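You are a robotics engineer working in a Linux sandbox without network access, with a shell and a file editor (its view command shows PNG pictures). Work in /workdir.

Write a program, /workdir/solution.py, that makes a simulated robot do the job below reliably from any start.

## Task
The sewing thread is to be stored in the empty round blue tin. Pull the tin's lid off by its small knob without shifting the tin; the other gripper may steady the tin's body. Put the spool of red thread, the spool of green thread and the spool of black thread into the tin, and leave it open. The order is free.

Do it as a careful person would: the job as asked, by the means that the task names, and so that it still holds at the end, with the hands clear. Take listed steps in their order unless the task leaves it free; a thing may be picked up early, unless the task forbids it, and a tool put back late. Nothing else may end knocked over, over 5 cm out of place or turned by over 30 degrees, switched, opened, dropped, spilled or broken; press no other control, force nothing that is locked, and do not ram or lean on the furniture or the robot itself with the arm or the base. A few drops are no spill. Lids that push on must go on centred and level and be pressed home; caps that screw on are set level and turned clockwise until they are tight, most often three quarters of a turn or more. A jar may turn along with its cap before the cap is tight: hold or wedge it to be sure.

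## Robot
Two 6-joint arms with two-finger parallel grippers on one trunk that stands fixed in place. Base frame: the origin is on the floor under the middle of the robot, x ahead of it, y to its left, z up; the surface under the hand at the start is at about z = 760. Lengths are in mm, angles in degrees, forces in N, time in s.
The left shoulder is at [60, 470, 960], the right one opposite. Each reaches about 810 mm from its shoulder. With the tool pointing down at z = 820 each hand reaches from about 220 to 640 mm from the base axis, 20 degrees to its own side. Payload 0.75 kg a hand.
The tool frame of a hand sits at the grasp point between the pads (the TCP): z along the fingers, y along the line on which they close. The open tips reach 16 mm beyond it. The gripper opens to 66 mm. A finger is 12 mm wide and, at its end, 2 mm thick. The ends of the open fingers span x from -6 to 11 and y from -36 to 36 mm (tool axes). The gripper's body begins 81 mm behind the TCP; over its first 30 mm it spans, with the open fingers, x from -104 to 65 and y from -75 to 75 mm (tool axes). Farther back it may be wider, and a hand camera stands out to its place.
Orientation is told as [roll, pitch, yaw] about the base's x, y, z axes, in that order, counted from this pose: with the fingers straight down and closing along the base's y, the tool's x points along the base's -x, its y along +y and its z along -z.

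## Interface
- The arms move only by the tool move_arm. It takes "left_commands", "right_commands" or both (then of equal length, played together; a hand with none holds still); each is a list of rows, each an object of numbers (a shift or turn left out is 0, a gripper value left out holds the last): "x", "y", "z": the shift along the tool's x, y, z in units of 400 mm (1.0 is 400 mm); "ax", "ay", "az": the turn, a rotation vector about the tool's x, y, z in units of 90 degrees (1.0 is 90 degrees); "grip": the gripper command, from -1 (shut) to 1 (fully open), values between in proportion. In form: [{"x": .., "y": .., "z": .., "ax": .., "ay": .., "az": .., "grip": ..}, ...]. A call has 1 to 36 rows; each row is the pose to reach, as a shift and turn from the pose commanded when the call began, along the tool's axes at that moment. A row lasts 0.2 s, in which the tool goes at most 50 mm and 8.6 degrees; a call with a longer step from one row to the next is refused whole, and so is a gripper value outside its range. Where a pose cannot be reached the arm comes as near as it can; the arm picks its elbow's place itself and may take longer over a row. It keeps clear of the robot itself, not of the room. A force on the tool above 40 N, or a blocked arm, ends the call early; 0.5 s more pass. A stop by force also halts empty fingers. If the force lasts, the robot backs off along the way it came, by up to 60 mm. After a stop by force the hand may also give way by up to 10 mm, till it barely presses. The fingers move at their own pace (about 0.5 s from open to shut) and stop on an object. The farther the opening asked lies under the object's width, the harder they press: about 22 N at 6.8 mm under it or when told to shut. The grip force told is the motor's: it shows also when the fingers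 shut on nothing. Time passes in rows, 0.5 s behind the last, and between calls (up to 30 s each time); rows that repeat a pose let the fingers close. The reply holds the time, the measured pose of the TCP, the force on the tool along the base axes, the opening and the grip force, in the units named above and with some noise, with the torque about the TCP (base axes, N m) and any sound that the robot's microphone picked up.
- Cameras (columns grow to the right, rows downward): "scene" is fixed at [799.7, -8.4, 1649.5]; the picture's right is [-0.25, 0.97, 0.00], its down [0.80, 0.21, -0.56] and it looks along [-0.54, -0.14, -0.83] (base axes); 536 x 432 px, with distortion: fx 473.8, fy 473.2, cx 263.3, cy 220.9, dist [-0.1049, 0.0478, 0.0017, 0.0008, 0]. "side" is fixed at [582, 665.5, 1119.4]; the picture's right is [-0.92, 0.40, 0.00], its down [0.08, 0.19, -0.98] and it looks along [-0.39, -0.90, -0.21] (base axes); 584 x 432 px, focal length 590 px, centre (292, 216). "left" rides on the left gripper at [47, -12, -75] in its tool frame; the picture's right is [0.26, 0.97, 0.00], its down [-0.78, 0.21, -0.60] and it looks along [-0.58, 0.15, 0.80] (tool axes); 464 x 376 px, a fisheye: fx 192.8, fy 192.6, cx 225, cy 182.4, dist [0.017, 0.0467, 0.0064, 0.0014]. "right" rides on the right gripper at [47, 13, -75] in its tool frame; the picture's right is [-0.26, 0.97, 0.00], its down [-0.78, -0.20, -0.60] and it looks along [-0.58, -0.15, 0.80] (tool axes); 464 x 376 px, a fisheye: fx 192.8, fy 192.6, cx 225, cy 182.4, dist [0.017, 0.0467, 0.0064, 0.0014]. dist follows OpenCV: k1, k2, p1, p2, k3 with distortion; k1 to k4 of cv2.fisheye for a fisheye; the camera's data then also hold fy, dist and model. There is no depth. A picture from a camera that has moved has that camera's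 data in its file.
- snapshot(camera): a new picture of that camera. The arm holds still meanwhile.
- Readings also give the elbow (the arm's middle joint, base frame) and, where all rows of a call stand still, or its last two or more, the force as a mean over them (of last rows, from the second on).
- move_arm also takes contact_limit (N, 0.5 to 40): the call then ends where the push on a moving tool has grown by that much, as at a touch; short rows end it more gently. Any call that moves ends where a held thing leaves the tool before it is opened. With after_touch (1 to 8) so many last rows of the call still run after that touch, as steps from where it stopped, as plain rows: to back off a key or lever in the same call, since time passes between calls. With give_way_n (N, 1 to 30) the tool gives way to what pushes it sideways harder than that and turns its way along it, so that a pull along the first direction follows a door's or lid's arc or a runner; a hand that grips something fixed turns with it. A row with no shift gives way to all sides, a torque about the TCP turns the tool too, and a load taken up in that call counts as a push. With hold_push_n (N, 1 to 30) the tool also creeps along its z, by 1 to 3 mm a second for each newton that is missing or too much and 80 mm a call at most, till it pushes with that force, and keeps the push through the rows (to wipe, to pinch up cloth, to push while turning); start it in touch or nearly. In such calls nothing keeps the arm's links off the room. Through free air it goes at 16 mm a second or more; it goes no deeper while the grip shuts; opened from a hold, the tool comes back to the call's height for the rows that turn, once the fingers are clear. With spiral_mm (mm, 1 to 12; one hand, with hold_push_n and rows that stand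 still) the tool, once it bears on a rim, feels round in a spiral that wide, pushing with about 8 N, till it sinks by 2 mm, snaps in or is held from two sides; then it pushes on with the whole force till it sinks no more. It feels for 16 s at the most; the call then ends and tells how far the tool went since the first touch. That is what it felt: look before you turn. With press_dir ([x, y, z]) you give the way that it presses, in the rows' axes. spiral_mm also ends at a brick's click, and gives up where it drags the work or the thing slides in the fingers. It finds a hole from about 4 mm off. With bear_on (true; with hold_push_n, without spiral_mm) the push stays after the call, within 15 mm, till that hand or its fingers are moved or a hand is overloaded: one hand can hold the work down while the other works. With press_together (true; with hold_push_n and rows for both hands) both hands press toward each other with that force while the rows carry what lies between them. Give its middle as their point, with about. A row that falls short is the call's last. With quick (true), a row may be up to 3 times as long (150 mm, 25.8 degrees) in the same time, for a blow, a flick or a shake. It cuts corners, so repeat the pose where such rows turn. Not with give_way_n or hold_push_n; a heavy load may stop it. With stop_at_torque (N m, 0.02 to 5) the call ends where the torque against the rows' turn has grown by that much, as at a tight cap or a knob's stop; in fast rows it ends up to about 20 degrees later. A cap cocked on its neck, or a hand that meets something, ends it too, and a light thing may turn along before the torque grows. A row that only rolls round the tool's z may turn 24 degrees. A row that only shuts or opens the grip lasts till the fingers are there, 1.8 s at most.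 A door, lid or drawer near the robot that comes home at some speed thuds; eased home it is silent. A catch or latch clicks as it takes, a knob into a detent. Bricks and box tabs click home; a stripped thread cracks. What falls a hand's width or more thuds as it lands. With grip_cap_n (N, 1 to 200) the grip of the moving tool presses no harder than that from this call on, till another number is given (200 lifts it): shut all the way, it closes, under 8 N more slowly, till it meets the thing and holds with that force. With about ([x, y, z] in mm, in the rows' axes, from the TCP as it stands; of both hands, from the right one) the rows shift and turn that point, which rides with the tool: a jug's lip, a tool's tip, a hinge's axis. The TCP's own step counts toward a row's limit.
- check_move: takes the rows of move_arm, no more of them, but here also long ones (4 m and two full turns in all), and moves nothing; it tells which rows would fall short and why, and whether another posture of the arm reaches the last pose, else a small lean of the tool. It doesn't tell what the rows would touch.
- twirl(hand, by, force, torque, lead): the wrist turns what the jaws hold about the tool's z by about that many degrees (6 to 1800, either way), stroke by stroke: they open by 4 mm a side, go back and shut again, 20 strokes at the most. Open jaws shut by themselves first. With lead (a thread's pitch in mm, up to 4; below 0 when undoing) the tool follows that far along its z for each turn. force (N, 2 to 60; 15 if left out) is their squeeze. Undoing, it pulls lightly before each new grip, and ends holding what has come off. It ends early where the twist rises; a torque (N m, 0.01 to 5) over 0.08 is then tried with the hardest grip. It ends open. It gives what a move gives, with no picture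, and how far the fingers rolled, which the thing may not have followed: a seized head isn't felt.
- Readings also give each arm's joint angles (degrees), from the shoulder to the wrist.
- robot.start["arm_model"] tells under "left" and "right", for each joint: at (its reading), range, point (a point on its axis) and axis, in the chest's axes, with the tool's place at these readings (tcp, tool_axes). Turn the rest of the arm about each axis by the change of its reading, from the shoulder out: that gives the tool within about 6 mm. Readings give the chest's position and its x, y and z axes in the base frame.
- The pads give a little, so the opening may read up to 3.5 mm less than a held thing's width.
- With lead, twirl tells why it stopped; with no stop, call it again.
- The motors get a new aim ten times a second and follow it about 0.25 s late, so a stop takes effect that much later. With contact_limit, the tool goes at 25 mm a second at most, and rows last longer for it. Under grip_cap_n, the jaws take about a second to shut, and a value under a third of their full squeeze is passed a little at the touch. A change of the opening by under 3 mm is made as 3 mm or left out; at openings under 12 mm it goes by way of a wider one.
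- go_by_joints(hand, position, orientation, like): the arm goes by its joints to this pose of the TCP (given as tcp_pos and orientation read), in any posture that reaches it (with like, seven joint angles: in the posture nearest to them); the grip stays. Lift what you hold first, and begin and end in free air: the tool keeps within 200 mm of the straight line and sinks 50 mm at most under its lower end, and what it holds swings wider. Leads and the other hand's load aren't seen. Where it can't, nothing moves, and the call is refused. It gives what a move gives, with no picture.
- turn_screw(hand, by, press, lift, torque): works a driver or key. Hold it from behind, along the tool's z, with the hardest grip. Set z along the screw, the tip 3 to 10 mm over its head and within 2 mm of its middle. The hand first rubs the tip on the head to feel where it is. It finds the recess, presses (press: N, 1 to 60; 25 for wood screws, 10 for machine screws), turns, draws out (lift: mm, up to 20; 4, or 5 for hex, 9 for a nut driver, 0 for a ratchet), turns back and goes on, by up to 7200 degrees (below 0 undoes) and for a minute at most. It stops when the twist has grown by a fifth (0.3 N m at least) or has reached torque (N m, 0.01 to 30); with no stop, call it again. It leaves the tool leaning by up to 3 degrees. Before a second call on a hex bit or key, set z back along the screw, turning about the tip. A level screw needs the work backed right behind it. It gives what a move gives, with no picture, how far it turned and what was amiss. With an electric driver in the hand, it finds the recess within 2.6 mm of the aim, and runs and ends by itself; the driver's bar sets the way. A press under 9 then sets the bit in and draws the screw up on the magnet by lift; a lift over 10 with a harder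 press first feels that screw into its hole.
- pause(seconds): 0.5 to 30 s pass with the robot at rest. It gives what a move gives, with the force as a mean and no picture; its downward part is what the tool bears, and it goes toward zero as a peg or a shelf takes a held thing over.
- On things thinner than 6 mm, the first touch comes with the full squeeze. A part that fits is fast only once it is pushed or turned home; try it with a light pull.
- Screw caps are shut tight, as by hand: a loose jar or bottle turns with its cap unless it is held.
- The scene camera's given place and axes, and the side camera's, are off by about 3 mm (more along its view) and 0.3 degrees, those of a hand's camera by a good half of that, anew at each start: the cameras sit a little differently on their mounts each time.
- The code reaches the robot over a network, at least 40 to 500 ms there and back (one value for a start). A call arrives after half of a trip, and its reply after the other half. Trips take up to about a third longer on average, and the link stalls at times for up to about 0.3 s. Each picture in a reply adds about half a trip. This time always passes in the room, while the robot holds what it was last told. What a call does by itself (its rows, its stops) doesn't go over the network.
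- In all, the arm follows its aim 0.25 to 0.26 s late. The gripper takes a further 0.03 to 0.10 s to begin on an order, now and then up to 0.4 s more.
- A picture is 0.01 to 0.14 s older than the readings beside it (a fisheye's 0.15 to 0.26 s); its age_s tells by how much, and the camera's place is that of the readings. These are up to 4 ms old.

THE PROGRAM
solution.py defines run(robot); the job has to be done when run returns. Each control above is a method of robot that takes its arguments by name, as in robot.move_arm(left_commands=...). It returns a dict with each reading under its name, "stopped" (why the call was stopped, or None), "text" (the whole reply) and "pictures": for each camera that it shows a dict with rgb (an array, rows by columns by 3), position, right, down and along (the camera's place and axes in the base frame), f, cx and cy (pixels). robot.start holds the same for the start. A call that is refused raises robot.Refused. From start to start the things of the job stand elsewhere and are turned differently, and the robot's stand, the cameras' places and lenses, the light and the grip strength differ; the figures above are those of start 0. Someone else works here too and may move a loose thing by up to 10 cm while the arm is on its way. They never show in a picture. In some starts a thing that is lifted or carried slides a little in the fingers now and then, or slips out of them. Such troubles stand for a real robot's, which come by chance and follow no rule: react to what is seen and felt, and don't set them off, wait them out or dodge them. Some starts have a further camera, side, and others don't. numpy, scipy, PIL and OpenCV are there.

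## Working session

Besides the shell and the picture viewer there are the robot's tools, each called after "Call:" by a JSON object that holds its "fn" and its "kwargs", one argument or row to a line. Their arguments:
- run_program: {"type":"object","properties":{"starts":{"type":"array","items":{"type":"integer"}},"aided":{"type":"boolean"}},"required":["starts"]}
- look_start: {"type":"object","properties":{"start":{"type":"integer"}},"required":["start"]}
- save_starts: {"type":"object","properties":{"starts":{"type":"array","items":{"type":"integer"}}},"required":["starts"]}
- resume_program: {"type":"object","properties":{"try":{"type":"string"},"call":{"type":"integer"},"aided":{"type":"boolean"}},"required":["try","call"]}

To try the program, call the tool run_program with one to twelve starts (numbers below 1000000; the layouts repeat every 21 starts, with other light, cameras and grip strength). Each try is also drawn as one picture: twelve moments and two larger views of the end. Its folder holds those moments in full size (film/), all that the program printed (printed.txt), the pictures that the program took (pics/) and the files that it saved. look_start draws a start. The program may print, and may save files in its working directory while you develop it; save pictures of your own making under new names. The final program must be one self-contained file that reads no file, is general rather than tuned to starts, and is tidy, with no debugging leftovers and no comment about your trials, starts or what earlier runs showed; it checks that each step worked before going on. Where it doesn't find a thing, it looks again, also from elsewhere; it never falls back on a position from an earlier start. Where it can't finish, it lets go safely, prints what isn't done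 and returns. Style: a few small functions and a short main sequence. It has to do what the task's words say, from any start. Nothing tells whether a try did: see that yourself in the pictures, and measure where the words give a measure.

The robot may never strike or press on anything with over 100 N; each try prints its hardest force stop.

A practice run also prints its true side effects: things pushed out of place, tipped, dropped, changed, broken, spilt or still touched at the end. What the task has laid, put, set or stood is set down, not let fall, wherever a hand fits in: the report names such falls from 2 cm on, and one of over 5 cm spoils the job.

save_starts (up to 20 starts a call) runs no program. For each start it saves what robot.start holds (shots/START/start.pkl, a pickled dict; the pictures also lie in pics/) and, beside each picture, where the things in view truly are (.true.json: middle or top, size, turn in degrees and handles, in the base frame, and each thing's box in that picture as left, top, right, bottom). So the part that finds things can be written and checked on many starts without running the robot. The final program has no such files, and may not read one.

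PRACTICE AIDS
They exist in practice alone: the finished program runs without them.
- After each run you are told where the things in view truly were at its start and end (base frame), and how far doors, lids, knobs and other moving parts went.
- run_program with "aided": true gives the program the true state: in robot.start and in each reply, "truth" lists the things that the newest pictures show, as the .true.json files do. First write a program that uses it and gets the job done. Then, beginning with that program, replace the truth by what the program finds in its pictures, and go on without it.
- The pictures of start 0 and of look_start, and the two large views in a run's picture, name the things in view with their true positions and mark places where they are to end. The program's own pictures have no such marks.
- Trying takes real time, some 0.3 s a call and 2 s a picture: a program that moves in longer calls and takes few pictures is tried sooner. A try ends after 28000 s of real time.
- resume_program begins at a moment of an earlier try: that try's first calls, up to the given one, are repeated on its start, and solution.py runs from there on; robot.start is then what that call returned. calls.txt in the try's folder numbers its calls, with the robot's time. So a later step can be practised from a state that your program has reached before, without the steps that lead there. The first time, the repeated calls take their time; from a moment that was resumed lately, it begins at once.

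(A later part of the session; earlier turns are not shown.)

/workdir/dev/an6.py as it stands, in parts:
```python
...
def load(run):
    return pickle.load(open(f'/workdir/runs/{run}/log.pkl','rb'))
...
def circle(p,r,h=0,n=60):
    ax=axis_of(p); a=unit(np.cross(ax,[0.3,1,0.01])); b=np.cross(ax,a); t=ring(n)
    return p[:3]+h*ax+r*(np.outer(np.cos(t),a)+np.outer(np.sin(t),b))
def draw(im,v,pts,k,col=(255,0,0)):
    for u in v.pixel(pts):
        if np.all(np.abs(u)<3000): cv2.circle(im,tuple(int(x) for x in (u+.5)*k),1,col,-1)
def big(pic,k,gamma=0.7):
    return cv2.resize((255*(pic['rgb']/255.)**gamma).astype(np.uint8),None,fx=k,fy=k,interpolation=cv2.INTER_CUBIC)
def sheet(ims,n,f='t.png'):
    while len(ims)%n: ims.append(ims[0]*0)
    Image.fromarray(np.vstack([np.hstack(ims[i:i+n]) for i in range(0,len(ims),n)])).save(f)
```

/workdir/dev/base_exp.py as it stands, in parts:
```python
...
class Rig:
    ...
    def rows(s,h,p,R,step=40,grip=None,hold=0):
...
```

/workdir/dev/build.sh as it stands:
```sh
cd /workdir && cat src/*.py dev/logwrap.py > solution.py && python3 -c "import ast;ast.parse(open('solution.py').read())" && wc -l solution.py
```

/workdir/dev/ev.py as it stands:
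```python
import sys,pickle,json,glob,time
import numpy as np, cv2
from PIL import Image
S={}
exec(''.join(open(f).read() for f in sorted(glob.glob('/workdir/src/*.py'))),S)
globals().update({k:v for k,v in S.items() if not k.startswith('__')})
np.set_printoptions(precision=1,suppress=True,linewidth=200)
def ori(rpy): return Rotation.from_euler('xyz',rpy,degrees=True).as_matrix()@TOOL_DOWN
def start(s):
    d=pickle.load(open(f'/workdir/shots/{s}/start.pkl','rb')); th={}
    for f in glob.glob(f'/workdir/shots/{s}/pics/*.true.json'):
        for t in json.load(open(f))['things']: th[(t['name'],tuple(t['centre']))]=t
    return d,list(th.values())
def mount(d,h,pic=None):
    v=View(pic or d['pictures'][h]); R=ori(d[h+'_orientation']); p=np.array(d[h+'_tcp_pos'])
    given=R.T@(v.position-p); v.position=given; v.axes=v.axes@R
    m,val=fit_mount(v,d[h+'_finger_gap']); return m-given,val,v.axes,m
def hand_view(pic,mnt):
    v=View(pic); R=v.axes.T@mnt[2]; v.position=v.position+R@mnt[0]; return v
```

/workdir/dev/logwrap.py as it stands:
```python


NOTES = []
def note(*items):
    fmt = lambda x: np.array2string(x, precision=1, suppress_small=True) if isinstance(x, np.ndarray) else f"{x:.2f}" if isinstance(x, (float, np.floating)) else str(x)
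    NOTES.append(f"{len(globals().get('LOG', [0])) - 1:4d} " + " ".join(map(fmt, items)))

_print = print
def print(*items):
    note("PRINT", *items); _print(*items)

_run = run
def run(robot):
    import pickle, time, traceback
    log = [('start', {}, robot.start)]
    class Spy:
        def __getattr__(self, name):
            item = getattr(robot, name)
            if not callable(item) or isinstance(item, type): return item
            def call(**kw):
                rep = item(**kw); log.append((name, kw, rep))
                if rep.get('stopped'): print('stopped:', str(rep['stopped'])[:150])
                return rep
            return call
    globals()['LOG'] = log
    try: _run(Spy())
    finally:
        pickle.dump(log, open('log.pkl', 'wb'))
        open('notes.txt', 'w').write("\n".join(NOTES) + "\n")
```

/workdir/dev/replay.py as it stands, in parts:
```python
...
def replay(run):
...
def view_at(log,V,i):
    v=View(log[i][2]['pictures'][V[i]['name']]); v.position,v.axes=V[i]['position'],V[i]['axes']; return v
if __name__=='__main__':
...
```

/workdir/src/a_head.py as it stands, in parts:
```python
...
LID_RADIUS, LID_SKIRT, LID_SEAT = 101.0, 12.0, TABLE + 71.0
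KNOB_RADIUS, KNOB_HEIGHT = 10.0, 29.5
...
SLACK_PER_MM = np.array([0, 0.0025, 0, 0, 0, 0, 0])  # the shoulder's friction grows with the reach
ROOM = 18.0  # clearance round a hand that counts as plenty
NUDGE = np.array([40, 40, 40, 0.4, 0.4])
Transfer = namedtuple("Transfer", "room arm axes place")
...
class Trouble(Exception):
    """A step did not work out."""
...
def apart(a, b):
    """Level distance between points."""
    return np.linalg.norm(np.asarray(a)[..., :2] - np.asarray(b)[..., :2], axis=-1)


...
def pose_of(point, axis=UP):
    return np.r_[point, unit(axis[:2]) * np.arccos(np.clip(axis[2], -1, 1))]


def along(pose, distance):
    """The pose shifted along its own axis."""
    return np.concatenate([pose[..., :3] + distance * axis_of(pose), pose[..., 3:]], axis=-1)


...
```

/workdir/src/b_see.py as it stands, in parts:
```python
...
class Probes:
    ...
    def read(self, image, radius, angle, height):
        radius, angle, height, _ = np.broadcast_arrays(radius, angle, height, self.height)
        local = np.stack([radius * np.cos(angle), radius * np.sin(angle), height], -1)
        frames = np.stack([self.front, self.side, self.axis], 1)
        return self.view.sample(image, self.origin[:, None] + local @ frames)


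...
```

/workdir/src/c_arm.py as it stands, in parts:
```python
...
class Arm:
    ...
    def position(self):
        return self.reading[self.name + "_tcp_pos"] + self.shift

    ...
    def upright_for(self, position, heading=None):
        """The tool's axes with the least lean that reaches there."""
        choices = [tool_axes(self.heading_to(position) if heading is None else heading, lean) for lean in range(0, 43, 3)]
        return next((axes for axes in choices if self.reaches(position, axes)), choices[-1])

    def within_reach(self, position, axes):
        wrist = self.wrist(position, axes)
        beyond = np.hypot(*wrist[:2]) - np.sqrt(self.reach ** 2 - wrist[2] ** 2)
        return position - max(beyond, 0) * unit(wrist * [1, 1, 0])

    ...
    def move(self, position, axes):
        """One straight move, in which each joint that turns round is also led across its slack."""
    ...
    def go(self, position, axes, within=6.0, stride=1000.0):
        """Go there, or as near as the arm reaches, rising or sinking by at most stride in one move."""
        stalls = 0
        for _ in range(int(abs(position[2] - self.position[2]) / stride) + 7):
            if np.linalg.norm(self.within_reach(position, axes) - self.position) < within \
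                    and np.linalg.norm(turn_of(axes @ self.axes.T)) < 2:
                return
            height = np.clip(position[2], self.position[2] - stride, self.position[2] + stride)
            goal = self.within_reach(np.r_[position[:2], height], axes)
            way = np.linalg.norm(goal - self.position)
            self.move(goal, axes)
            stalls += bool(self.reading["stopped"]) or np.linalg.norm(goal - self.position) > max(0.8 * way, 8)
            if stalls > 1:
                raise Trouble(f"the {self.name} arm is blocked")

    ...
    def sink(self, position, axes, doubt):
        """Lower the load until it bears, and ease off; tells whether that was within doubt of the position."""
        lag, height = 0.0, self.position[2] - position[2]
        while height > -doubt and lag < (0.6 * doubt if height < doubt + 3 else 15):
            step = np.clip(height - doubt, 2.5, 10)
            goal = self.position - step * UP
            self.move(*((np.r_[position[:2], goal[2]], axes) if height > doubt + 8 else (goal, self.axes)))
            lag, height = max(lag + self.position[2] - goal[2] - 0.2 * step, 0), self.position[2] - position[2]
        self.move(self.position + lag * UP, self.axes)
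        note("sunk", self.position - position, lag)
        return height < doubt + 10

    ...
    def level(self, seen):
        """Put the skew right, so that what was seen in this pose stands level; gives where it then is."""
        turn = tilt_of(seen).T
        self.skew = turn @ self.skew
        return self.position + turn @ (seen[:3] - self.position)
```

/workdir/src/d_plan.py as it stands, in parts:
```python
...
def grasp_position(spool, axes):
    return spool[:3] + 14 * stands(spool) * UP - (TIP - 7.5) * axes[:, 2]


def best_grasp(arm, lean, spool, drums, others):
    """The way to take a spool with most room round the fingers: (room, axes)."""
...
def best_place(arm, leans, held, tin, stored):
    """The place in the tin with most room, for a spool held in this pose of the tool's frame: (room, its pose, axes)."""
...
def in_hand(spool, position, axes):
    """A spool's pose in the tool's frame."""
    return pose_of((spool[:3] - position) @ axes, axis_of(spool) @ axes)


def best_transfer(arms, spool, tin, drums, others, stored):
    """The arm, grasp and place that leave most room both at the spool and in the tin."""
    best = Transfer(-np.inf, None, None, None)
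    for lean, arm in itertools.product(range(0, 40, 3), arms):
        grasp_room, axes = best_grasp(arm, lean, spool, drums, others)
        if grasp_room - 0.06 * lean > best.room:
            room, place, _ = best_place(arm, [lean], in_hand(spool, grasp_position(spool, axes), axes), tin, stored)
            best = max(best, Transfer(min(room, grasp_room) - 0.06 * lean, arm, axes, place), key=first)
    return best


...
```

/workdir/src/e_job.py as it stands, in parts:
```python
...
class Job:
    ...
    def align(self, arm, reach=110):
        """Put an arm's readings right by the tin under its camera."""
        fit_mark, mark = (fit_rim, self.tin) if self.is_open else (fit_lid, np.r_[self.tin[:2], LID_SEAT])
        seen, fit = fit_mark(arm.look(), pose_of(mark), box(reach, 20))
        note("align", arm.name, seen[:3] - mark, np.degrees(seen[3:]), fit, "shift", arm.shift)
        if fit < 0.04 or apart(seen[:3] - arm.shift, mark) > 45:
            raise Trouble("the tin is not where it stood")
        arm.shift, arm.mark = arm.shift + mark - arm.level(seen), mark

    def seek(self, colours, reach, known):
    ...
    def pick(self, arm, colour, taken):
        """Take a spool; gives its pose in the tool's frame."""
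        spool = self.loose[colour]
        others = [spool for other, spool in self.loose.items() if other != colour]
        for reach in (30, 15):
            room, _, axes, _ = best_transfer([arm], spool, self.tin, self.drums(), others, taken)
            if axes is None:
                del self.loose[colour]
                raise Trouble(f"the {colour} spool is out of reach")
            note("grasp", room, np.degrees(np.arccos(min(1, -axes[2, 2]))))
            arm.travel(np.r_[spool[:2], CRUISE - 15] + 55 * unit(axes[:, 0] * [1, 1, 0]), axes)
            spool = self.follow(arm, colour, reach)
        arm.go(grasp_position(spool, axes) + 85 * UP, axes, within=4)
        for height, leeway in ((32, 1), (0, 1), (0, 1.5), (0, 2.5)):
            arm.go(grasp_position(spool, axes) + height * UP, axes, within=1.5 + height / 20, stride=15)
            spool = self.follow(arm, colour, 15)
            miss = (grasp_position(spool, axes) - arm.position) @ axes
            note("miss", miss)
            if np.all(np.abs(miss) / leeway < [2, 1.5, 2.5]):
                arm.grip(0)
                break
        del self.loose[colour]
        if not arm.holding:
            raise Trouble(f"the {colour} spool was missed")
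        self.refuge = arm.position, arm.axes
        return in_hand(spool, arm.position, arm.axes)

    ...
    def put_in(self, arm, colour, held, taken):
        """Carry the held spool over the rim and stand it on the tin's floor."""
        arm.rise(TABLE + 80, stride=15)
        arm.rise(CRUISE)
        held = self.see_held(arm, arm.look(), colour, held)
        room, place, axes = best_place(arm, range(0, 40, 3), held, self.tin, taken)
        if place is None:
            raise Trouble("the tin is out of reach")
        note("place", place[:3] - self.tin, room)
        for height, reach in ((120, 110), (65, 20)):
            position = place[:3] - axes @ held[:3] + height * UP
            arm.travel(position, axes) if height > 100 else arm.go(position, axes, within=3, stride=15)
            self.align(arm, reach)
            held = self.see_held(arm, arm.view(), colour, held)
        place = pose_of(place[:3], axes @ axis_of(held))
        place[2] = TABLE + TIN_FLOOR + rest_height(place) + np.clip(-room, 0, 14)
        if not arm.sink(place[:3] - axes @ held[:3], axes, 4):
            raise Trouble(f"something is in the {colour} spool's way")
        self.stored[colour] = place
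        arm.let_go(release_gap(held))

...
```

```bash
cd /workdir/dev; cat tl.py | head -20; python3 - <<'E'
from an6 import *
log=load('016_start106')
for i in list(range(133,157))+list(range(236,264)):
    n,kw,r=log[i]
    if n!='move_arm': print(i,n); continue
    h=list(kw)[0].split('_')[0]; rows=kw[h+'_commands']
    print(i,h[0],len(rows),np.array([400*rows[-1].get(k,0) for k in 'xyz']),np.array(r[h+'_tcp_pos']),'F',np.array(r[h+'_ft_force']).round(),'%.0f'%np.linalg.norm(r[h+'_ft_force']),np.array(r[h+'_joint angles']).round(),'STOP' if r['stopped'] else '')
E
```

```text
from an6 import *
# tl.py run [from to]: timeline of true moves, or all calls in a range
log=load(sys.argv[1]); rng=range(int(sys.argv[2]),int(sys.argv[3])+1) if len(sys.argv)>2 else None
prev={}
def things(r):
    out={}
    for t in r.get('truth',[]):
        if t['name']=='trimmings tin': out['tin']=t['centre']+[t['tilt']]
        if t['name']=='lid' and t['size'][0]>150: out['lid']=t['centre']+[t['tilt']]
    return out
for i,(n,kw,r) in enumerate(log):
    th=things(r); ch={k:v for k,v in th.items() if prev.get(k)!=v}; prev.update(th)
    if (rng and i in rng) or (not rng and 'tin' in ch):
        if n=='move_arm':
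            c=list(kw)[0].split('_')[0]; w=kw[c+'_commands'][-1]
            print(i,c[0],len(kw[c+'_commands']),np.array([w.get(k,0)*400 for k in 'xyz']),np.array(r[c+'_tcp_pos']),np.array(r[c+'_orientation']),'F',np.array(r[c+'_ft_force']).round().astype(int),'gap',r[c+'_finger_gap'],r['stopped'] or '',*[f'{k} {np.array(v).astype(int)}' for k,v in ch.items()])
        else: print(i,n,kw.get('camera',''),*[f'{k} {np.array(v).astype(int)}' for k,v in ch.items()])
133 snapshot
134 l 3 [-18.8   0.2  54.6] [ 357.4 -167.7  885.6] F [-13.  30.  -0.] 33 [64. 55.  0. 43.  4. 42. -1.] 
135 l 3 [-26.6  -2.7 -26.8] [ 359.7 -171.   894.9] F [-4.  8. -8.] 13 [64. 56.  0. 41.  4. 44. -1.] 
136 l 3 [ 7.7 -1.2  2.8] [ 357.7 -167.3  888.5] F [-2.  2. -6.] 7 [64. 55.  0. 44.  4. 42. -1.] 
137 l 3 [32.6  1.6 33.8] [ 356.6 -169.4  872.7] F [-3.  9.  3.] 10 [64. 56.  0. 44.  4. 41. -1.] 
138 l 3 [ 9.5  3.6 11.4] [ 356.6 -169.9  861. ] F [ 1. -5.  6.] 8 [64. 57.  0. 45.  4. 38. -1.] 
139 l 3 [10.   2.  11.1] [ 356.1 -169.2  845.2] F [ 2. -8.  6.] 10 [64. 58.  0. 46.  5. 36. -2.] 
140 l 3 [0.4 1.8 3.9] [ 358.2 -169.5  840.4] F [ 3. -8.  5.] 10 [64. 58.  0. 46.  5. 35. -2.] 
141 snapshot
142 l 3 [ 6.9  0.7 14.3] [ 359.9 -171.1  820.7] F [-16.  31.   3.] 35 [64. 61.  0. 44.  5. 36. -2.] 
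143 l 3 [ 4.7 -2.5 10. ] [ 360.7 -173.1  808.9] F [-14.  28.   5.] 31 [64. 63.  0. 42.  5. 35. -2.] 
144 snapshot
145 l 3 [-2.6 -0.1  0.4] [ 362.5 -177.2  812.2] F [-1.  4.  4.] 6 [64. 63.  0. 42.  5. 35. -2.] 
146 l 3 [-18.7  -1.6 -19.1] [ 361.5 -174.5  808.6] F [ 13. -27.  -6.] 30 [64. 63.  0. 42.  5. 35. -2.] 
147 l 3 [-2.1 -0.8 -0.8] [ 360.8 -174.2  809. ] F [-3.  8. -7.] 11 [64. 63.  0. 42.  5. 36. -2.] 
148 l 3 [20.6  3.5 18.5] [ 361.3 -177.2  811.3] F [-4.  7.  4.] 9 [64. 63.  0. 42.  5. 34. -2.] 
149 l 3 [ 2.4  1.2 -0.4] [ 362.4 -175.   810.4] F [  7. -13.   2.] 15 [64. 63.  0. 42.  5. 35. -2.] 
150 snapshot
151 l 2 [0 0 0] [ 361.6 -174.5  810.1] F [-3.  5.  3.] 7 [64. 63.  0. 42.  5. 36. -2.] 
152 l 3 [-34.6  -2.8 -33.2] [ 362.8 -175.3  822.3] F [-1.  2. -9.] 10 [64. 63.  0. 39.  4. 39. -2.] 
153 l 3 [ -4.7  -3.6 -10.6] [ 360.4 -175.2  839.9] F [ 18. -35.  -6.] 40 [64. 61.  0. 41.  4. 39. -1.] 
154 l 3 [-8.3  2.7 -7.3] [ 361.7 -175.1  847.4] F [-13.  22.  -3.] 26 [64. 60.  0. 40.  4. 40. -2.] 
155 l 4 [-45.   -4.6 -72. ] [ 356.4 -161.4  908. ] F [-1.  2. -9.] 10 [64. 54.  0. 41.  4. 48. -0.] 
156 l 3 [-17.3  -2.9 -16.8] [ 357.  -164.8  932.4] F [ 0.  0. -8.] 8 [64. 52.  0. 40.  4. 49. -1.] 
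236 snapshot
237 l 3 [-50.4  -2.3 -67. ] [472.3   0.3 934.1] F [-5.  3. -9.] 10 [ 38.  52.   0.  39.  35.  77. -69.] 
238 l 8 [-124.2  -83.9  125.9] [ 347.2 -147.8  933.9] F [-14.  30.  -3.] 33 [64. 50.  0. 42.  5. 53. -2.] 
239 l 3 [-14.1   4.5  22.2] [ 358.2 -167.8  919.2] F [-4.  7.  2.] 8 [64. 66.  0. 13.  4. 67.  0.] 
240 l 3 [-13.7  -1.3 -13.7] [ 360.  -173.2  917.8] F [-0.  2. -7.] 7 [64. 68.  0. 10.  4. 66. -0.] 
241 l 3 [30.   4.3 30.6] [ 359.9 -170.2  905.9] F [-6. 11.  2.] 13 [64. 66.  0. 16.  5. 64. -0.] 
242 l 3 [-14.4  -3.7 -17.3] [ 360.1 -167.9  895.8] F [ 16. -32.  -1.] 36 [64. 62.  0. 26.  4. 58. -1.] 
243 l 3 [25.9  0.9 33.4] [ 359.2 -170.7  883.2] F [-4.  8.  2.] 9 [64. 64.  0. 25.  5. 58. -1.] 
244 l 3 [-14.8  -0.4 -17. ] [ 360.4 -169.2  875.2] F [-15.  31.  -1.] 34 [64. 63.  0. 27.  5. 56. -1.] STOP
245 l 3 [-16.2  -2.5 -16.3] [ 360.5 -170.5  863.8] F [ 4. -9.  2.] 10 [64. 63.  0. 29.  5. 53. -1.] STOP
246 l 3 [-1.5 -0.6 -0.3] [ 359.4 -168.6  847.7] F [ 4. -8. -1.] 9 [64. 64.  0. 31.  5. 51. -2.] STOP
247 l 3 [4.  0.4 9. ] [ 360.7 -171.   849.8] F [-9. 20.  3.] 22 [64. 64.  0. 32.  5. 50. -2.] 
248 l 3 [6.9 0.2 7.4] [ 359.8 -170.6  841.3] F [-4.  6.  2.] 8 [64. 64.  0. 33.  5. 49. -2.] 
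249 l 3 [6.3 0.8 7.8] [ 360.2 -170.   835.8] F [ 5. -8.  6.] 11 [64. 64.  0. 33.  5. 48. -2.] 
250 l 3 [4.8 0.2 7.4] [ 358.8 -168.8  821.9] F [-16.  33.   3.] 37 [64. 65.  0. 33.  5. 48. -2.] 
251 l 3 [4.9 0.5 6. ] [ 359.4 -170.4  818.7] F [ 3. -9.  4.] 10 [64. 66.  0. 33.  6. 47. -2.] 
252 l 3 [1.9 0.2 2.7] [ 359.7 -171.1  816.2] F [ 4. -8.  6.] 11 [64. 66.  0. 33.  6. 46. -2.] 
253 l 3 [-30.7  -2.7 -32.5] [ 360.3 -170.3  821.5] F [ 3. -7. -8.] 11 [64. 66.  0. 33.  5. 47. -2.] 
254 l 2 [0 0 0] [ 360.1 -170.5  822.1] F [-2.  4. -7.] 9 [64. 65.  0. 33.  5. 47. -2.] 
255 l 3 [  1.3  -1.3 -14.9] [ 359.7 -169.5  835.6] F [-17.  32.   1.] 36 [64. 63.  0. 36.  5. 46. -2.] STOP
256 l 3 [-23.8  -3.1 -40.3] [ 357.2 -163.8  842.3] F [-16.  31.   1.] 35 [64. 61.  0. 38.  5. 47. -2.] STOP
257 l 2 [0 0 0] [ 357.5 -164.5  842.9] F [-15.  31.   1.] 35 [64. 61.  0. 38.  5. 47. -2.] 
258 l 3 [-26.6  -2.8 -38.2] [ 357.1 -163.6  854.8] F [-11.  20.   3.] 23 [64. 60.  0. 38.  5. 47. -2.] STOP
259 l 3 [-26.1  -1.3 -38.6] [ 357.9 -162.7  871.7] F [ 13. -28.  -4.] 31 [64. 58.  0. 38.  5. 49. -2.] 
260 l 3 [ -3.6  -3.7 -15.4] [ 355.5 -156.5  885.2] F [ 12. -22.  -5.] 26 [64. 56.  0. 40.  5. 50. -2.] 
261 l 3 [-22.5  -3.3 -48.2] [ 350.3 -147.4  939.7] F [ 11. -22.  -2.] 24 [64. 50.  0. 40.  5. 55. -1.] 
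262 l 2 [0 0 0] [ 350.4 -147.   940.3] F [ 18. -35.   3.] 40 [64. 50.  0. 40.  4. 55. -1.] 
263 l 23 [ 381.6  282.5 -403.3] [ 350.7 -146.6  939.8] F [ 1. -1.  0.] 2 [64. 50.  0. 40.  4. 55. -1.] STOP
```

```bash
cd /workdir/dev; cat > place.py <<'E'
from an6 import *
import glob,os,re
# place.py prefix: planned place against the true one, with the two aligns before it
runs=sorted(os.path.basename(p) for a in sys.argv[1:] for p in glob.glob(f'/workdir/runs/{a}*'))
num=lambda s:[float(x) for x in re.findall(r'-?\d+\.?\d*',s)]
for run in runs:
    log=load(run); cur=None
    for line in open(f'/workdir/runs/{run}/notes.txt'):
        w=line.split(); i=int(w[0]) if w else 0
        if not w: continue
        if w[1]=='grasp': lean=num(line)[2]
        if w[1]=='place': cur=dict(p=np.array(num(line)[1:4]),room=num(line)[4],al=[])
        if w[1]=='align' and cur: cur['al'].append(num(line)[1:7]); cur['arm']=w[2][0]
        if w[1]=='Trouble:' or w[1]=='PRINT': cur=None
        if w[1]=='sunk' and cur:
            dz=num(line)[3]
            for n,kw,r in log[i+1:]:
                T=r.get('truth',[]) if n=='snapshot' else []
                tin=[t for t in T if t['name']=='trimmings tin']; sp=[t for t in T if t['name']=='thread spool']
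                if tin and sp:
                    d=min((np.array(t['centre'][:2])-tin[0]['centre'][:2]-cur['p'][:2] for t in sp),key=np.linalg.norm)
                    if np.linalg.norm(d)<25: break
            if lean>=LEAN if (LEAN:=int(os.environ.get('L',0))) is not None else 1:
                print(run[4:],i,cur['arm'],'lean %2d room %4.1f'%(lean,cur['room']),'err',d,'%.0f'%np.linalg.norm(d),'dz',dz,'| a1 %.2f'%cur['al'][0][5],'a2',np.array(cur['al'][1][:3]),'%.2f'%cur['al'][1][5])
            cur=None
E
sed -i 's/if lean>=LEAN if (LEAN:=int(os.environ.get(.L.,0))) is not None else 1:/if lean>=int(os.environ.get("L",0)):/' place.py; L=24 python3 place.py 009 010 015 016
```

```text
Traceback (most recent call last):
  File "/workdir/dev/place.py", line 11, in <module>
    if w[1]=='grasp': lean=num(line)[2]
                           ~~~~~~~~~^^^
IndexError: list index out of range
```

```bash
cd /workdir/dev; grep -h "grasp\|place\|align" ../runs/009_start0/notes.txt | head -5; L=24 python3 place.py 015 016
```

```text
   5 align left [ 2.6 -3.4  0.4] [2.1 2.1] 0.11
   8 align right [ 5.6 -1.3 -5.2] [1.5 2.2] 0.13
  17 align right [ 1.2 -4.2  2.7] [0.4 0.5] 0.18
  75 grasp 16.61 0.00
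  78 grasp 16.42 0.00
start23 533 r lean 36 room 14.2 err [-3.5 -5. ] 6 dz 0.6 | a1 0.14 a2 [-1.  -2.1  0.2] 0.07
start23 578 r lean 27 room 13.6 err [3.  2.5] 4 dz 7.5 | a1 0.16 a2 [ 0.8  0.2 -0. ] 0.10
start29 188 r lean 39 room  3.1 err [-1.5  6.5] 7 dz -0.8 | a1 0.14 a2 [-0.7 -2.4 -0.6] 0.09
start29 236 l lean 39 room  2.8 err [-2.   1.5] 2 dz 5.1 | a1 0.13 a2 [-1.8  0.7 -0. ] 0.08
start33 201 r lean 27 room 17.5 err [-2.  -1.5] 2 dz -0.4 | a1 0.12 a2 [ 0.3  0.7 -0.1] 0.09
start57 317 l lean 27 room  5.8 err [-2.   0.5] 2 dz 1.2 | a1 0.17 a2 [-1.3  1.1 -0.3] 0.18
start69 329 r lean 36 room 17.6 err [-6.   2.5] 6 dz 2.6 | a1 0.14 a2 [ 8.6  2.9 -0. ] 0.08
start100 210 l lean 30 room 17.1 err [5.5 7.5] 9 dz -1.6 | a1 0.13 a2 [-0.5  5.9 -0.7] 0.09
start100 295 r lean 24 room 17.0 err [ 0.5 -4. ] 4 dz 3.5 | a1 0.15 a2 [ 0.7 -9.2 -2. ] 0.09
start102 212 l lean 27 room  0.7 err [0.  0.5] 0 dz 0.2 | a1 0.17 a2 [-2.   3.1  0. ] 0.18
start103 223 r lean 27 room 17.8 err [ 6.5 -7.5] 10 dz 1.7 | a1 0.16 a2 [ 0.4 -3.   0.4] 0.10
start104 223 l lean 24 room  7.7 err [ 1.  -1.5] 2 dz 2.3 | a1 0.19 a2 [-0.3 -0.2 -0.4] 0.20
start106 112 l lean 27 room 16.9 err [-6.5 -7.5] 10 dz 5.9 | a1 0.10 a2 [-3.   4.6 -1.4] 0.08
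start107 184 l lean 39 room 17.3 err [ 8.5 11.5] 14 dz -0.3 | a1 0.10 a2 [ 1.5  2.4 -0.1] 0.07
start107 241 r lean 27 room  5.4 err [ 2.  -1.5] 2 dz 0.7 | a1 0.19 a2 [-0.2 -0.3  0.3] 0.19
start109 227 l lean 39 room  9.7 err [ 2.5 -1. ] 3 dz 3.1 | a1 0.12 a2 [ 2.6 -0.8 -0.9] 0.08
start111 223 r lean 33 room 15.3 err [4. 7.] 8 dz 1.3 | a1 0.15 a2 [3.1 1.  0.7] 0.09
```

```bash
cd /workdir/dev; grep -n "" ../runs/016_start107/notes.txt | sed -n '/ 1[5-9][0-9] /p' | cut -d: -f2- | head -20; python3 tl.py 016_start107 165 192 | cut -c1-110; cat > al.py <<'E'
from replay import *
# al.py run:idx ...: the fitted rim drawn on the aligning views
ims=[]
for a in sys.argv[1:]:
    run,idx=a.split(':'); log=load(run); V=replay(run)
    tin=np.array([float(x) for x in open(f'/workdir/runs/{run}/notes.txt').readline().replace('[',' ').replace(']',' ').split()[2:5]])
    for i in map(int,idx.split(',')):
        v=view_at(log,V,i); im=big(log[i][2]['pictures'][V[i]['name']],1.3,0.8)
        p=pose_of(tin); draw(im,v,circle(p,97,0,120),1.3); draw(im,v,circle(p,98,-85,120),1.3,(0,255,0)); ims.append(im)
        print(run,i,[(t['name'][:6],t['centre']) for t in log[i][2]['truth'] if t['name'] in('thread spool','trimmings tin')],V[i]['tcp'])
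sheet(ims,3)
E
python3 al.py 016_start107:171,176 016_start106:104,164,236 016_start100:202
```

```text
 150 spool green [-3.4  6.7  4.6 -0.   0. ] 0.74
 150 miss [22.1 -1.  15.7]
 155 spool green [-2.2 -0.4  0.7 -0.   0. ] 0.70
 155 miss [ 0.4 -1.6 -1.1]
 158 spool green [ 0.4 -0.4 -0.1  0.  -0. ] 0.72
 158 miss [-1.1  1.  -0.5]
 164 held [ 0.2  0.1 -1.9  0.  -0.1] [-3.9  1.2] 0.78
 164 place [ 49.5 -38.5 -59.3] 17.29
 166 align left [3.4 4.5 3.6] [-0.6  0. ] 0.10 shift [-0.2 15.6 -0.7]
 166 held [-0.   0.3  0.5 -0.   0.1] [-0.6 -0.8] 0.78
 172 align left [ 1.5  2.4 -0.1] [0.8 0.9] 0.07 shift [-2.7 11.  -4.8]
 172 held [-0.8 -0.2  0.3  0.  -0. ] [-3.  -2.1] 0.56
 184 sunk [ 0.4 -0.2 -0.3] 3.50
 194 tin [500.1  67.3 845.    0.    0. ] 0.23 0.18
 195 seek red [498.9  57.6 781.5   0.    0. ] -0.00
 195 seek green [559.3  19.4 779.1  -0.    0.1] 0.02
 198 seek red [485.6  75.6 778.7  -0.2   0.2] 0.01
 198 seek green [557.6  26.2 780.6  -0.    0.1] 0.80
 198 seek red [486.2  76.2 779.5  -0.    0. ] 0.71
 198 seek green [558.4  13.8 780.1  -0.1  -0. ] 0.56
165 l 9 [ 74.9 241.3  -7.7] [542.5   4.  927.7] [  3.1 -36.7 -45.4] F [-19  18  -3] gap 25.1 
166 snapshot left
167 l 3 [12.9  6.5 13.5] [547.3   9.2 912.7] [  3.9 -36.9 -45.5] F [ 3 -3  5] gap 25.1 
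168 l 3 [ 9.5 -2.7 11.4] [548.2   9.8 898.4] [  4.9 -37.1 -46. ] F [ 2 -2  6] gap 25.1 
169 l 3 [ 9.8 -0.8 11.4] [546.1  10.  883.2] [  4.6 -37.2 -46. ] F [ 3 -2  6] gap 25.1 
170 l 3 [ 3.1 -0.3  6.4] [544.4   9.7 872.3] [  3.7 -36.5 -45.4] F [-14  12   4] gap 25.1 
171 l 3 [-25.5   3.6 -23.9] [547.7   8.5 875.5] [  4.1 -37.5 -45.8] F [-1  0 -9] gap 25.1 
172 snapshot left
173 l 3 [34.1  1.  27.7] [548.6  14.4 865.5] [  3.1 -37.3 -45.1] F [ 2 -2  4] gap 25.1 
174 l 3 [ 4.2 -3.4  7.7] [547.1  14.2 854.2] [  2.9 -36.7 -44.7] F [-10  10   4] gap 25.1 
175 l 3 [6.1 1.2 9.5] [548.1  11.1 845.4] [  2.8 -37.3 -45.2] F [-4  4  5] gap 24.8 
176 l 3 [7.1 1.3 7.2] [549.3  12.1 837.8] [  2.7 -37.2 -44.9] F [ 2 -2  5] gap 24.8 
177 l 3 [ 7.2 -2.2  7. ] [548.3  13.7 827.9] [  2.7 -37.3 -44.7] F [ 3 -3  5] gap 24.8 
178 l 3 [ 1.8 -0.8  6.8] [547.9  14.  815.9] [  3.  -36.7 -44.8] F [-14  15   5] gap 24.8 
179 l 3 [ 5.5 -0.2  3.2] [548.6  13.2 814.3] [  3.  -37.3 -44.9] F [-3  4  5] gap 24.8 
180 l 3 [ 1.5 -0.1  2. ] [548.2  13.3 811.7] [  3.  -37.1 -44.9] F [0 0 5] gap 24.8 
181 l 3 [ 1.5 -0.1  2. ] [547.9  13.3 809.9] [  3.  -37.1 -44.9] F [-1  0  5] gap 24.8 
182 l 3 [ 1.5 -0.1  2. ] [548.2  12.8 809.2] [  3.  -37.3 -44.9] F [-2  2  7] gap 24.8 
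183 l 3 [ 1.5 -0.1  2. ] [548.5  12.5 809.2] [  3.  -37.5 -44.9] F [-9 10  8] gap 24.8 
184 l 3 [-28.1   1.3 -23.9] [548.6  12.9 809.4] [  3.1 -37.3 -45. ] F [-1  2 -7] gap 24.8 
185 l 2 [0 0 0] [548.3  12.2 810.3] [  2.8 -37.4 -44.7] F [ 0  0 -7] gap 41.9 
186 l 3 [ -9.2   0.6 -11.9] [547.9  12.9 821.3] [  2.7 -37.3 -44.6] F [  6  -6 -10] gap 41.9 
187 l 3 [ -9.7   0.4 -11.5] [548.1  12.7 833.6] [  2.7 -37.  -44.6] F [ 0 -2 -9] gap 41.9 
188 l 3 [ -9.5   0.4 -11.7] [549.1  12.  850.8] [  3.1 -37.7 -44.8] F [ 7 -5 -7] gap 41.9 
189 l 3 [ -8.6   2.  -12.2] [548.6  12.8 864.2] [  3.1 -37.5 -44.8] F [  1  -2 -10] gap 41.9 
190 l 3 [ -9.3   0.  -11.8] [547.1  11.6 878.9] [  2.8 -37.2 -45.1] F [ 1 -2 -8] gap 41.9 
191 l 3 [-30.8   2.  -40.4] [547.8  11.7 930. ] [  2.7 -37.3 -44.9] F [ 1 -2 -9] gap 41.9 
192 l 2 [0 0 0] [548.   11.8 931.4] [  2.7 -37.3 -44.9] F [ 6 -8 -6] gap 66.0 Traceback (most recent call last):
  File "/workdir/dev/al.py", line 8, in <module>
    v=view_at(log,V,i); im=big(log[i][2]['pictures'][V[i]['name']],1.3,0.8)
  File "/workdir/dev/replay.py", line 23, in view_at
    v=View(log[i][2]['pictures'][V[i]['name']]); v.position,v.axes=V[i]['position'],V[i]['axes']; return v
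                                 ~^^^
KeyError: 171
```

```bash
cd /workdir/dev; python3 al.py 016_start107:166,172 016_start106:104,164,236 016_start100:202 2>&1 | tail -12; grep align ../runs/016_start100/notes.txt | head -8
```

```text
016_start107 166 [('trimmi', [500.0, 52.0, 802.0]), ('thread', [483.0, 82.0, 785.0]), ('thread', [549.0, 13.0, 904.0]), ('thread', [459.0, -193.0, 781.0])] [539.8  15.  922.9]
016_start107 172 [('trimmi', [500.0, 52.0, 802.0]), ('thread', [483.0, 82.0, 785.0]), ('thread', [556.0, 19.0, 852.0]), ('thread', [459.0, -193.0, 781.0])] [543.2  16.7 870.8]
016_start106 104 [('trimmi', [500.0, 50.0, 802.0]), ('thread', [543.0, 1.0, 851.0]), ('thread', [361.0, -177.0, 781.0]), ('thread', [478.0, -167.0, 781.0])] [547.4  10.2 871.5]
016_start106 164 [('trimmi', [500.0, 50.0, 802.0]), ('thread', [543.0, 4.0, 785.0]), ('thread', [462.0, 6.0, 851.0]), ('thread', [478.0, -167.0, 781.0])] [474.3  -0.2 870.9]
016_start106 236 [('trimmi', [500.0, 50.0, 802.0]), ('thread', [543.0, 4.0, 785.0]), ('thread', [465.0, -1.0, 852.0]), ('thread', [478.0, -167.0, 781.0])] [473.5   1.8 869.6]
Traceback (most recent call last):
  File "/workdir/dev/al.py", line 8, in <module>
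    v=view_at(log,V,i); im=big(log[i][2]['pictures'][V[i]['name']],1.3,0.8)
  File "/workdir/dev/replay.py", line 23, in view_at
    v=View(log[i][2]['pictures'][V[i]['name']]); v.position,v.axes=V[i]['position'],V[i]['axes']; return v
                                 ~^^^
KeyError: 202
   5 align left [-2.8 -7.9 -1.7] [ 2.3 -0.8] 0.14 shift [0. 0. 0.]
   8 align right [ 3.7 14.9 -1.2] [-0.2 -0.8] 0.12 shift [0. 0. 0.]
 138 align right [-0.6 -2.9  2.7] [ 0.6 -0.5] 0.24 shift [ -3.2 -13.1   2. ]
 144 align right [-1.2 -8.8  0.4] [-0.3 -0.5] 0.22 shift [-3.6 -9.3 -0.6]
 193 align left [13.3 13.9  1.9] [-1.1 -0.3] 0.13 shift [-1.9  9.6  0.2]
 198 align left [-0.5  5.9 -0.7] [-0.1  0.4] 0.09 shift [-13.7  -3.9  -1.7]
 279 align right [0.9 5.  2.6] [-0.3  0.2] 0.15 shift [-2.2 -0.2 -0.7]
 284 align right [ 0.7 -9.2 -2. ] [ 0.8 -0.1] 0.09 shift [-2.6 -5.5 -3.4]
```

```bash
cd /workdir/dev; python3 al.py 016_start107:166,172 016_start106:104,164,236 016_start100:198 2>&1 | tail -1
```

```text
016_start100 198 [('trimmi', [449.0, -1.0, 802.0]), ('thread', [494.0, -47.0, 853.0]), ('thread', [427.0, -26.0, 785.0]), ('thread', [542.0, -187.0, 781.0])] [481.  -50.1 872.2]
```

View /workdir/dev/t.png

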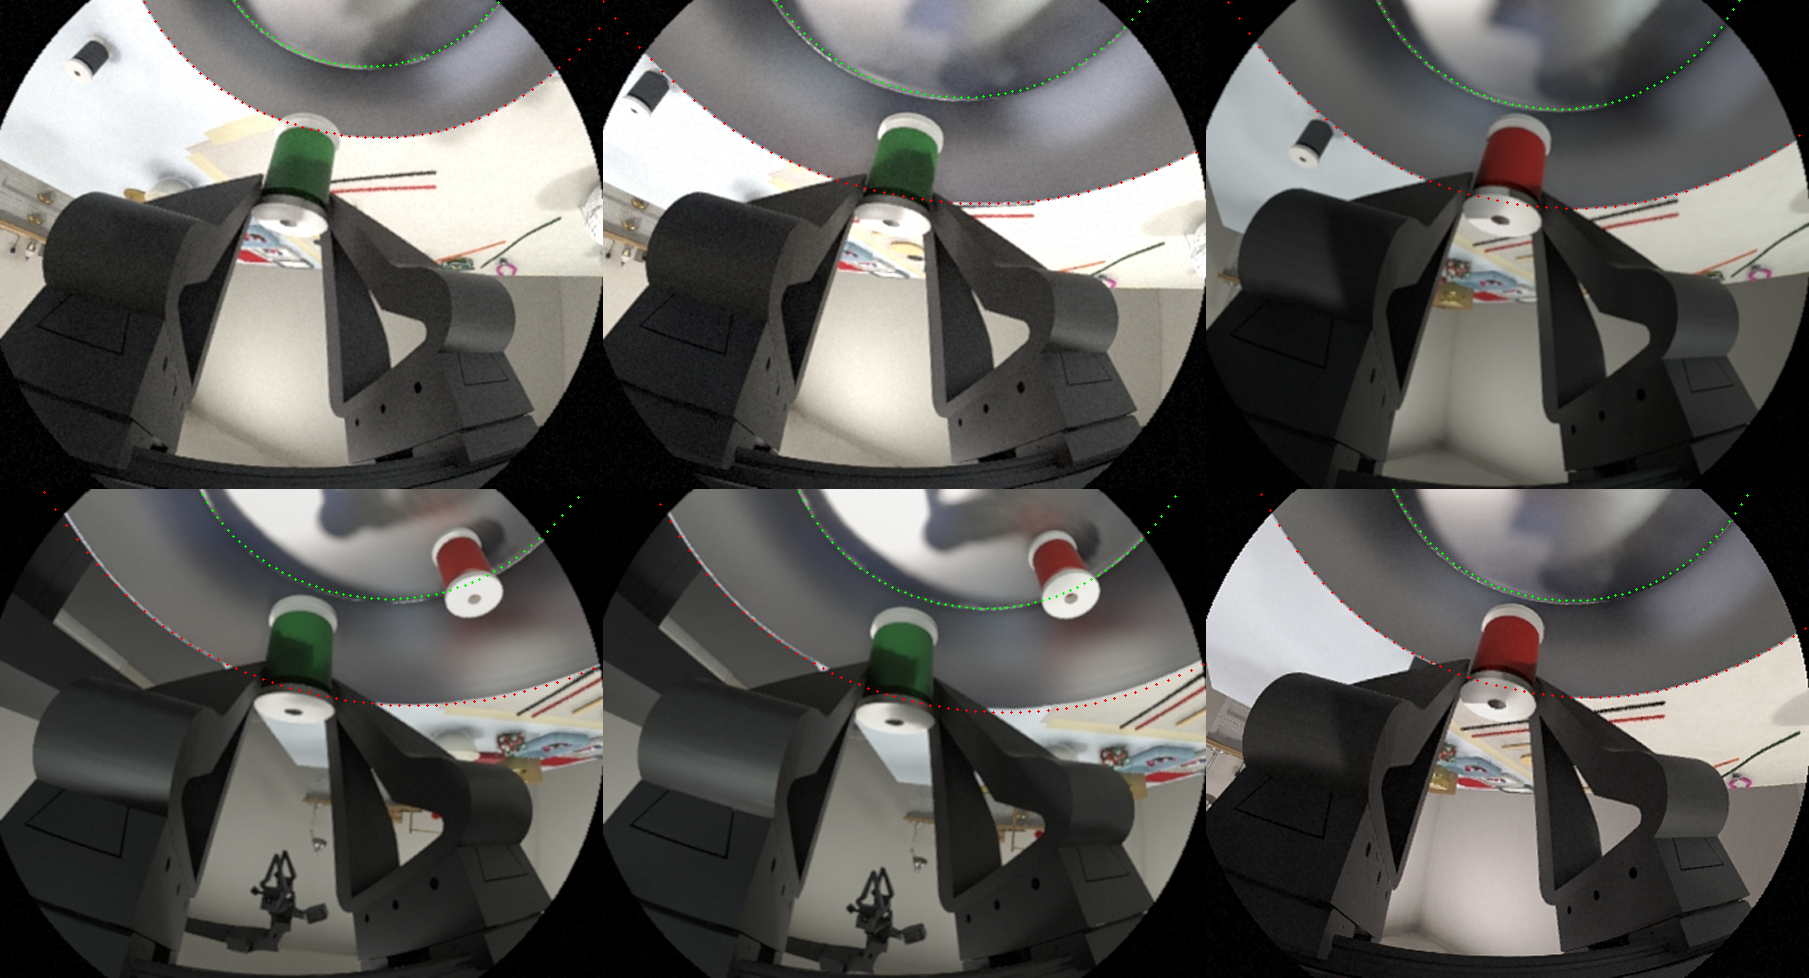

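```bash
cd /workdir; python3 - <<'E'
p='src/e_job.py'; s=open(p).read()
def rep(a,b):
    global s
    assert s.count(a)==1,(s.count(a),a); s=s.replace(a,b)
rep('''        """Put an arm's readings right by the tin under its camera."""''','''        """Put an arm's readings right by the tin under its camera; a second, finer look may come to nothing."""''')
rep('''        if fit < 0.04 or apart(seen[:3] - arm.shift, mark) > 45:
            raise Trouble("the tin is not where it stood")
        arm.shift, arm.mark = arm.shift + mark - arm.level(seen), mark
''','''        if fit > 0.04 and apart(seen[:3] - arm.shift, mark) < 45:
            arm.shift, arm.mark = arm.shift + mark - arm.level(seen), mark
        elif reach > 45:
            raise Trouble("the tin is not where it stood")
''')
rep('''                del self.loose[colour]
                raise Trouble(f"the {colour} spool is out of reach")
            note("grasp"''','''                raise Trouble(f"the {colour} spool is out of the {arm.name} arm's reach")
            note("grasp"''')
rep("best_place(arm, range(0, 40, 3), held","best_place(arm, LEANS, held")
open(p,'w').write(s)

p='src/d_plan.py'; s=open(p).read()
rep('''    for lean, arm in itertools.product(range(0, 40, 3), arms):
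        grasp_room, axes = best_grasp(arm, lean, spool, drums, others)
        if grasp_room - 0.06 * lean > best.room:
            room, place, _ = best_place(arm, [lean], in_hand(spool, grasp_position(spool, axes), axes), tin, stored)
            best = max(best, Transfer(min(room, grasp_room) - 0.06 * lean, arm, axes, place), key=first)
''','''    for lean, arm in itertools.product(LEANS, arms):
        cost = 0.06 * lean + max(lean - 36, 0)
        grasp_room, axes = best_grasp(arm, lean, spool, drums, others)
        if grasp_room - cost > best.room:
            room, place, _ = best_place(arm, [lean], in_hand(spool, grasp_position(spool, axes), axes), tin, stored)
            best = max(best, Transfer(min(room, grasp_room) - cost, arm, axes, place), key=first)
''')
open(p,'w').write(s)

p='src/a_head.py'; s=open(p).read()
rep("ROOM = 18.0","LEANS = range(0, 49, 3)  # degrees that the fingers may lean from straight down\nROOM = 18.0")
open(p,'w').write(s)

p='src/c_arm.py'; s=open(p).read()
rep("for lean in range(0, 43, 3)]","for lean in LEANS]")
rep('''            stalls += bool(self.reading["stopped"]) or np.linalg.norm(goal - self.position) > max(0.8 * way, 8)
            if stalls > 1:
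''','''            stalls += bool(self.reading["stopped"]) / 2 + (np.linalg.norm(goal - self.position) > max(0.8 * way, 8))
            if stalls >= 2:
''')
rep('''            self.move(*((np.r_[position[:2], goal[2]], axes) if height > doubt + 8 else (goal, self.axes)))
''','''            steer = height > doubt + 8
            self.move(*((self.within_reach(np.r_[position[:2], goal[2]], axes), axes) if steer else (goal, self.axes)))
''')
open(p,'w').write(s)
E
cd dev; cat lid2.py; grep -l "stray" ../runs/01[1456]*/notes.txt | wc -l
```

```text
from replay import *
def truth_lid(log,i):
    for j in range(i,-1,-1):
        t=[t for t in log[j][2].get('truth',[]) if t['name']=='lid' and t['size'][0]>150]
        if t: return t[0]
cases=[('011_start33',[43,159,161,164,167,170,173,176,179,182]),('011_start53',[45,47]),('011_start42',[59,61,64,67,70,134]),('011_start45',[39,41,71,73]),('011_start44',[]),('010_start26',[285]),('010_start30',[260]),('010_start31',[238])]
if __name__=='__main__':
  for run,idx in cases:
    log=load(run); V=replay(run)
    for i in idx:
        if log[i][0]!='snapshot': continue
        c=log[i][1]['camera']; v=View(log[i][2]['pictures'][c]) if c=='scene' else view_at(log,V,i)
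        t=truth_lid(log,i); tin=[x for x in log[0][2]['truth'] if x['name']=='trimmings tin'][0]['centre']
        side=1 if run[-2:] in('53','31') else -1
        t0=time.time(); lid,fit=fit_lid(v,np.r_[tin[0],tin[1]+side*220,805],np.array([120,300,45,.6,.6]))
        print(run,i,c,'knob err',lid[:3]+KNOB_HEIGHT*axis_of(lid)-t['handles'][0],'lean',np.degrees(lid[3:]),'true',t['tilt'],'fit %.2f'%fit,'%.1fs'%(time.time()-t0))
15
```

```bash
cd /workdir; grep -n "LEANS\|stalls\|steer\|reach > 45" src/*.py; cd dev; cat > lid3.py <<'E'
from replay import *
import glob,os,re
# gathers the close views of a lid that lies askew, with the guess that the program had
def truth_lid(log,i):
    for j in range(i,-1,-1):
        t=[t for t in log[j][2].get('truth',[]) if t['name']=='lid' and t['size'][0]>150]
        if t: return t[0]
num=lambda s:[float(x) for x in re.findall(r'-?\d+\.?\d*',s)]
if __name__=='__main__':
    out=[]
    for run in sorted(os.path.basename(p) for a in ('014','015','016') for p in glob.glob(f'/workdir/runs/{a}*')):
        lines=[l for l in open(f'/workdir/runs/{run}/notes.txt') if l.split()[1:2]==['lid']]
        log=load(run); idx=[int(l.split()[0]) for l in lines]
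        if len(idx)<=2 and not run.startswith('016'): continue
        V=replay(run)
        for k,i in enumerate(idx[:8]):
            t=truth_lid(log,i); tin=[x for x in log[0][2]['truth'] if x['name']=='trimmings tin'][0]['centre']
            tin0=num(open(f'/workdir/runs/{run}/notes.txt').readline())[1:3]
            n=num(lines[k]); est=np.r_[np.r_[tin0,LID_SEAT]+n[1:4],np.radians(n[4:6])]
            knob=np.array(t['handles'][0])+np.r_[np.subtract(tin0,tin[:2]),0]
            out.append(dict(run=run,i=i,view=log[i][2]['pictures'][V[i]['name']],V=V[i],est=est,knob=knob,tilt=t['tilt'],fit=n[6]))
            print(run,i,'tilt',t['tilt'],'est %.0f'%np.hypot(*n[4:6]),'knob err',along(est,KNOB_HEIGHT)[:3]-knob,'fit',n[6],flush=True)
    pickle.dump(out,open('lids.pkl','wb'))
E
nohup python3 lid3.py > lid3.out 2>&1 &
```

```text
src/a_head.py:27:LEANS = range(0, 49, 3)  # degrees that the fingers may lean from straight down
src/c_arm.py:63:        choices = [tool_axes(self.heading_to(position) if heading is None else heading, lean) for lean in LEANS]
src/c_arm.py:114:        stalls = 0
src/c_arm.py:123:            stalls += bool(self.reading["stopped"]) / 2 + (np.linalg.norm(goal - self.position) > max(0.8 * way, 8))
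src/c_arm.py:124:            if stalls >= 2:
src/c_arm.py:147:        """Lift the load in small steps, steering gently so that it isn't dragged sideways."""
src/c_arm.py:159:            steer = height > doubt + 8
src/c_arm.py:160:            self.move(*((self.within_reach(np.r_[position[:2], goal[2]], axes), axes) if steer else (goal, self.axes)))
src/d_plan.py:93:    for lean, arm in itertools.product(LEANS, arms):
src/e_job.py:77:        elif reach > 45:
src/e_job.py:227:        room, place, axes = best_place(arm, LEANS, held, self.tin, taken)
```

```bash
cd /workdir; sh dev/build.sh
```

```text
978 solution.py
```

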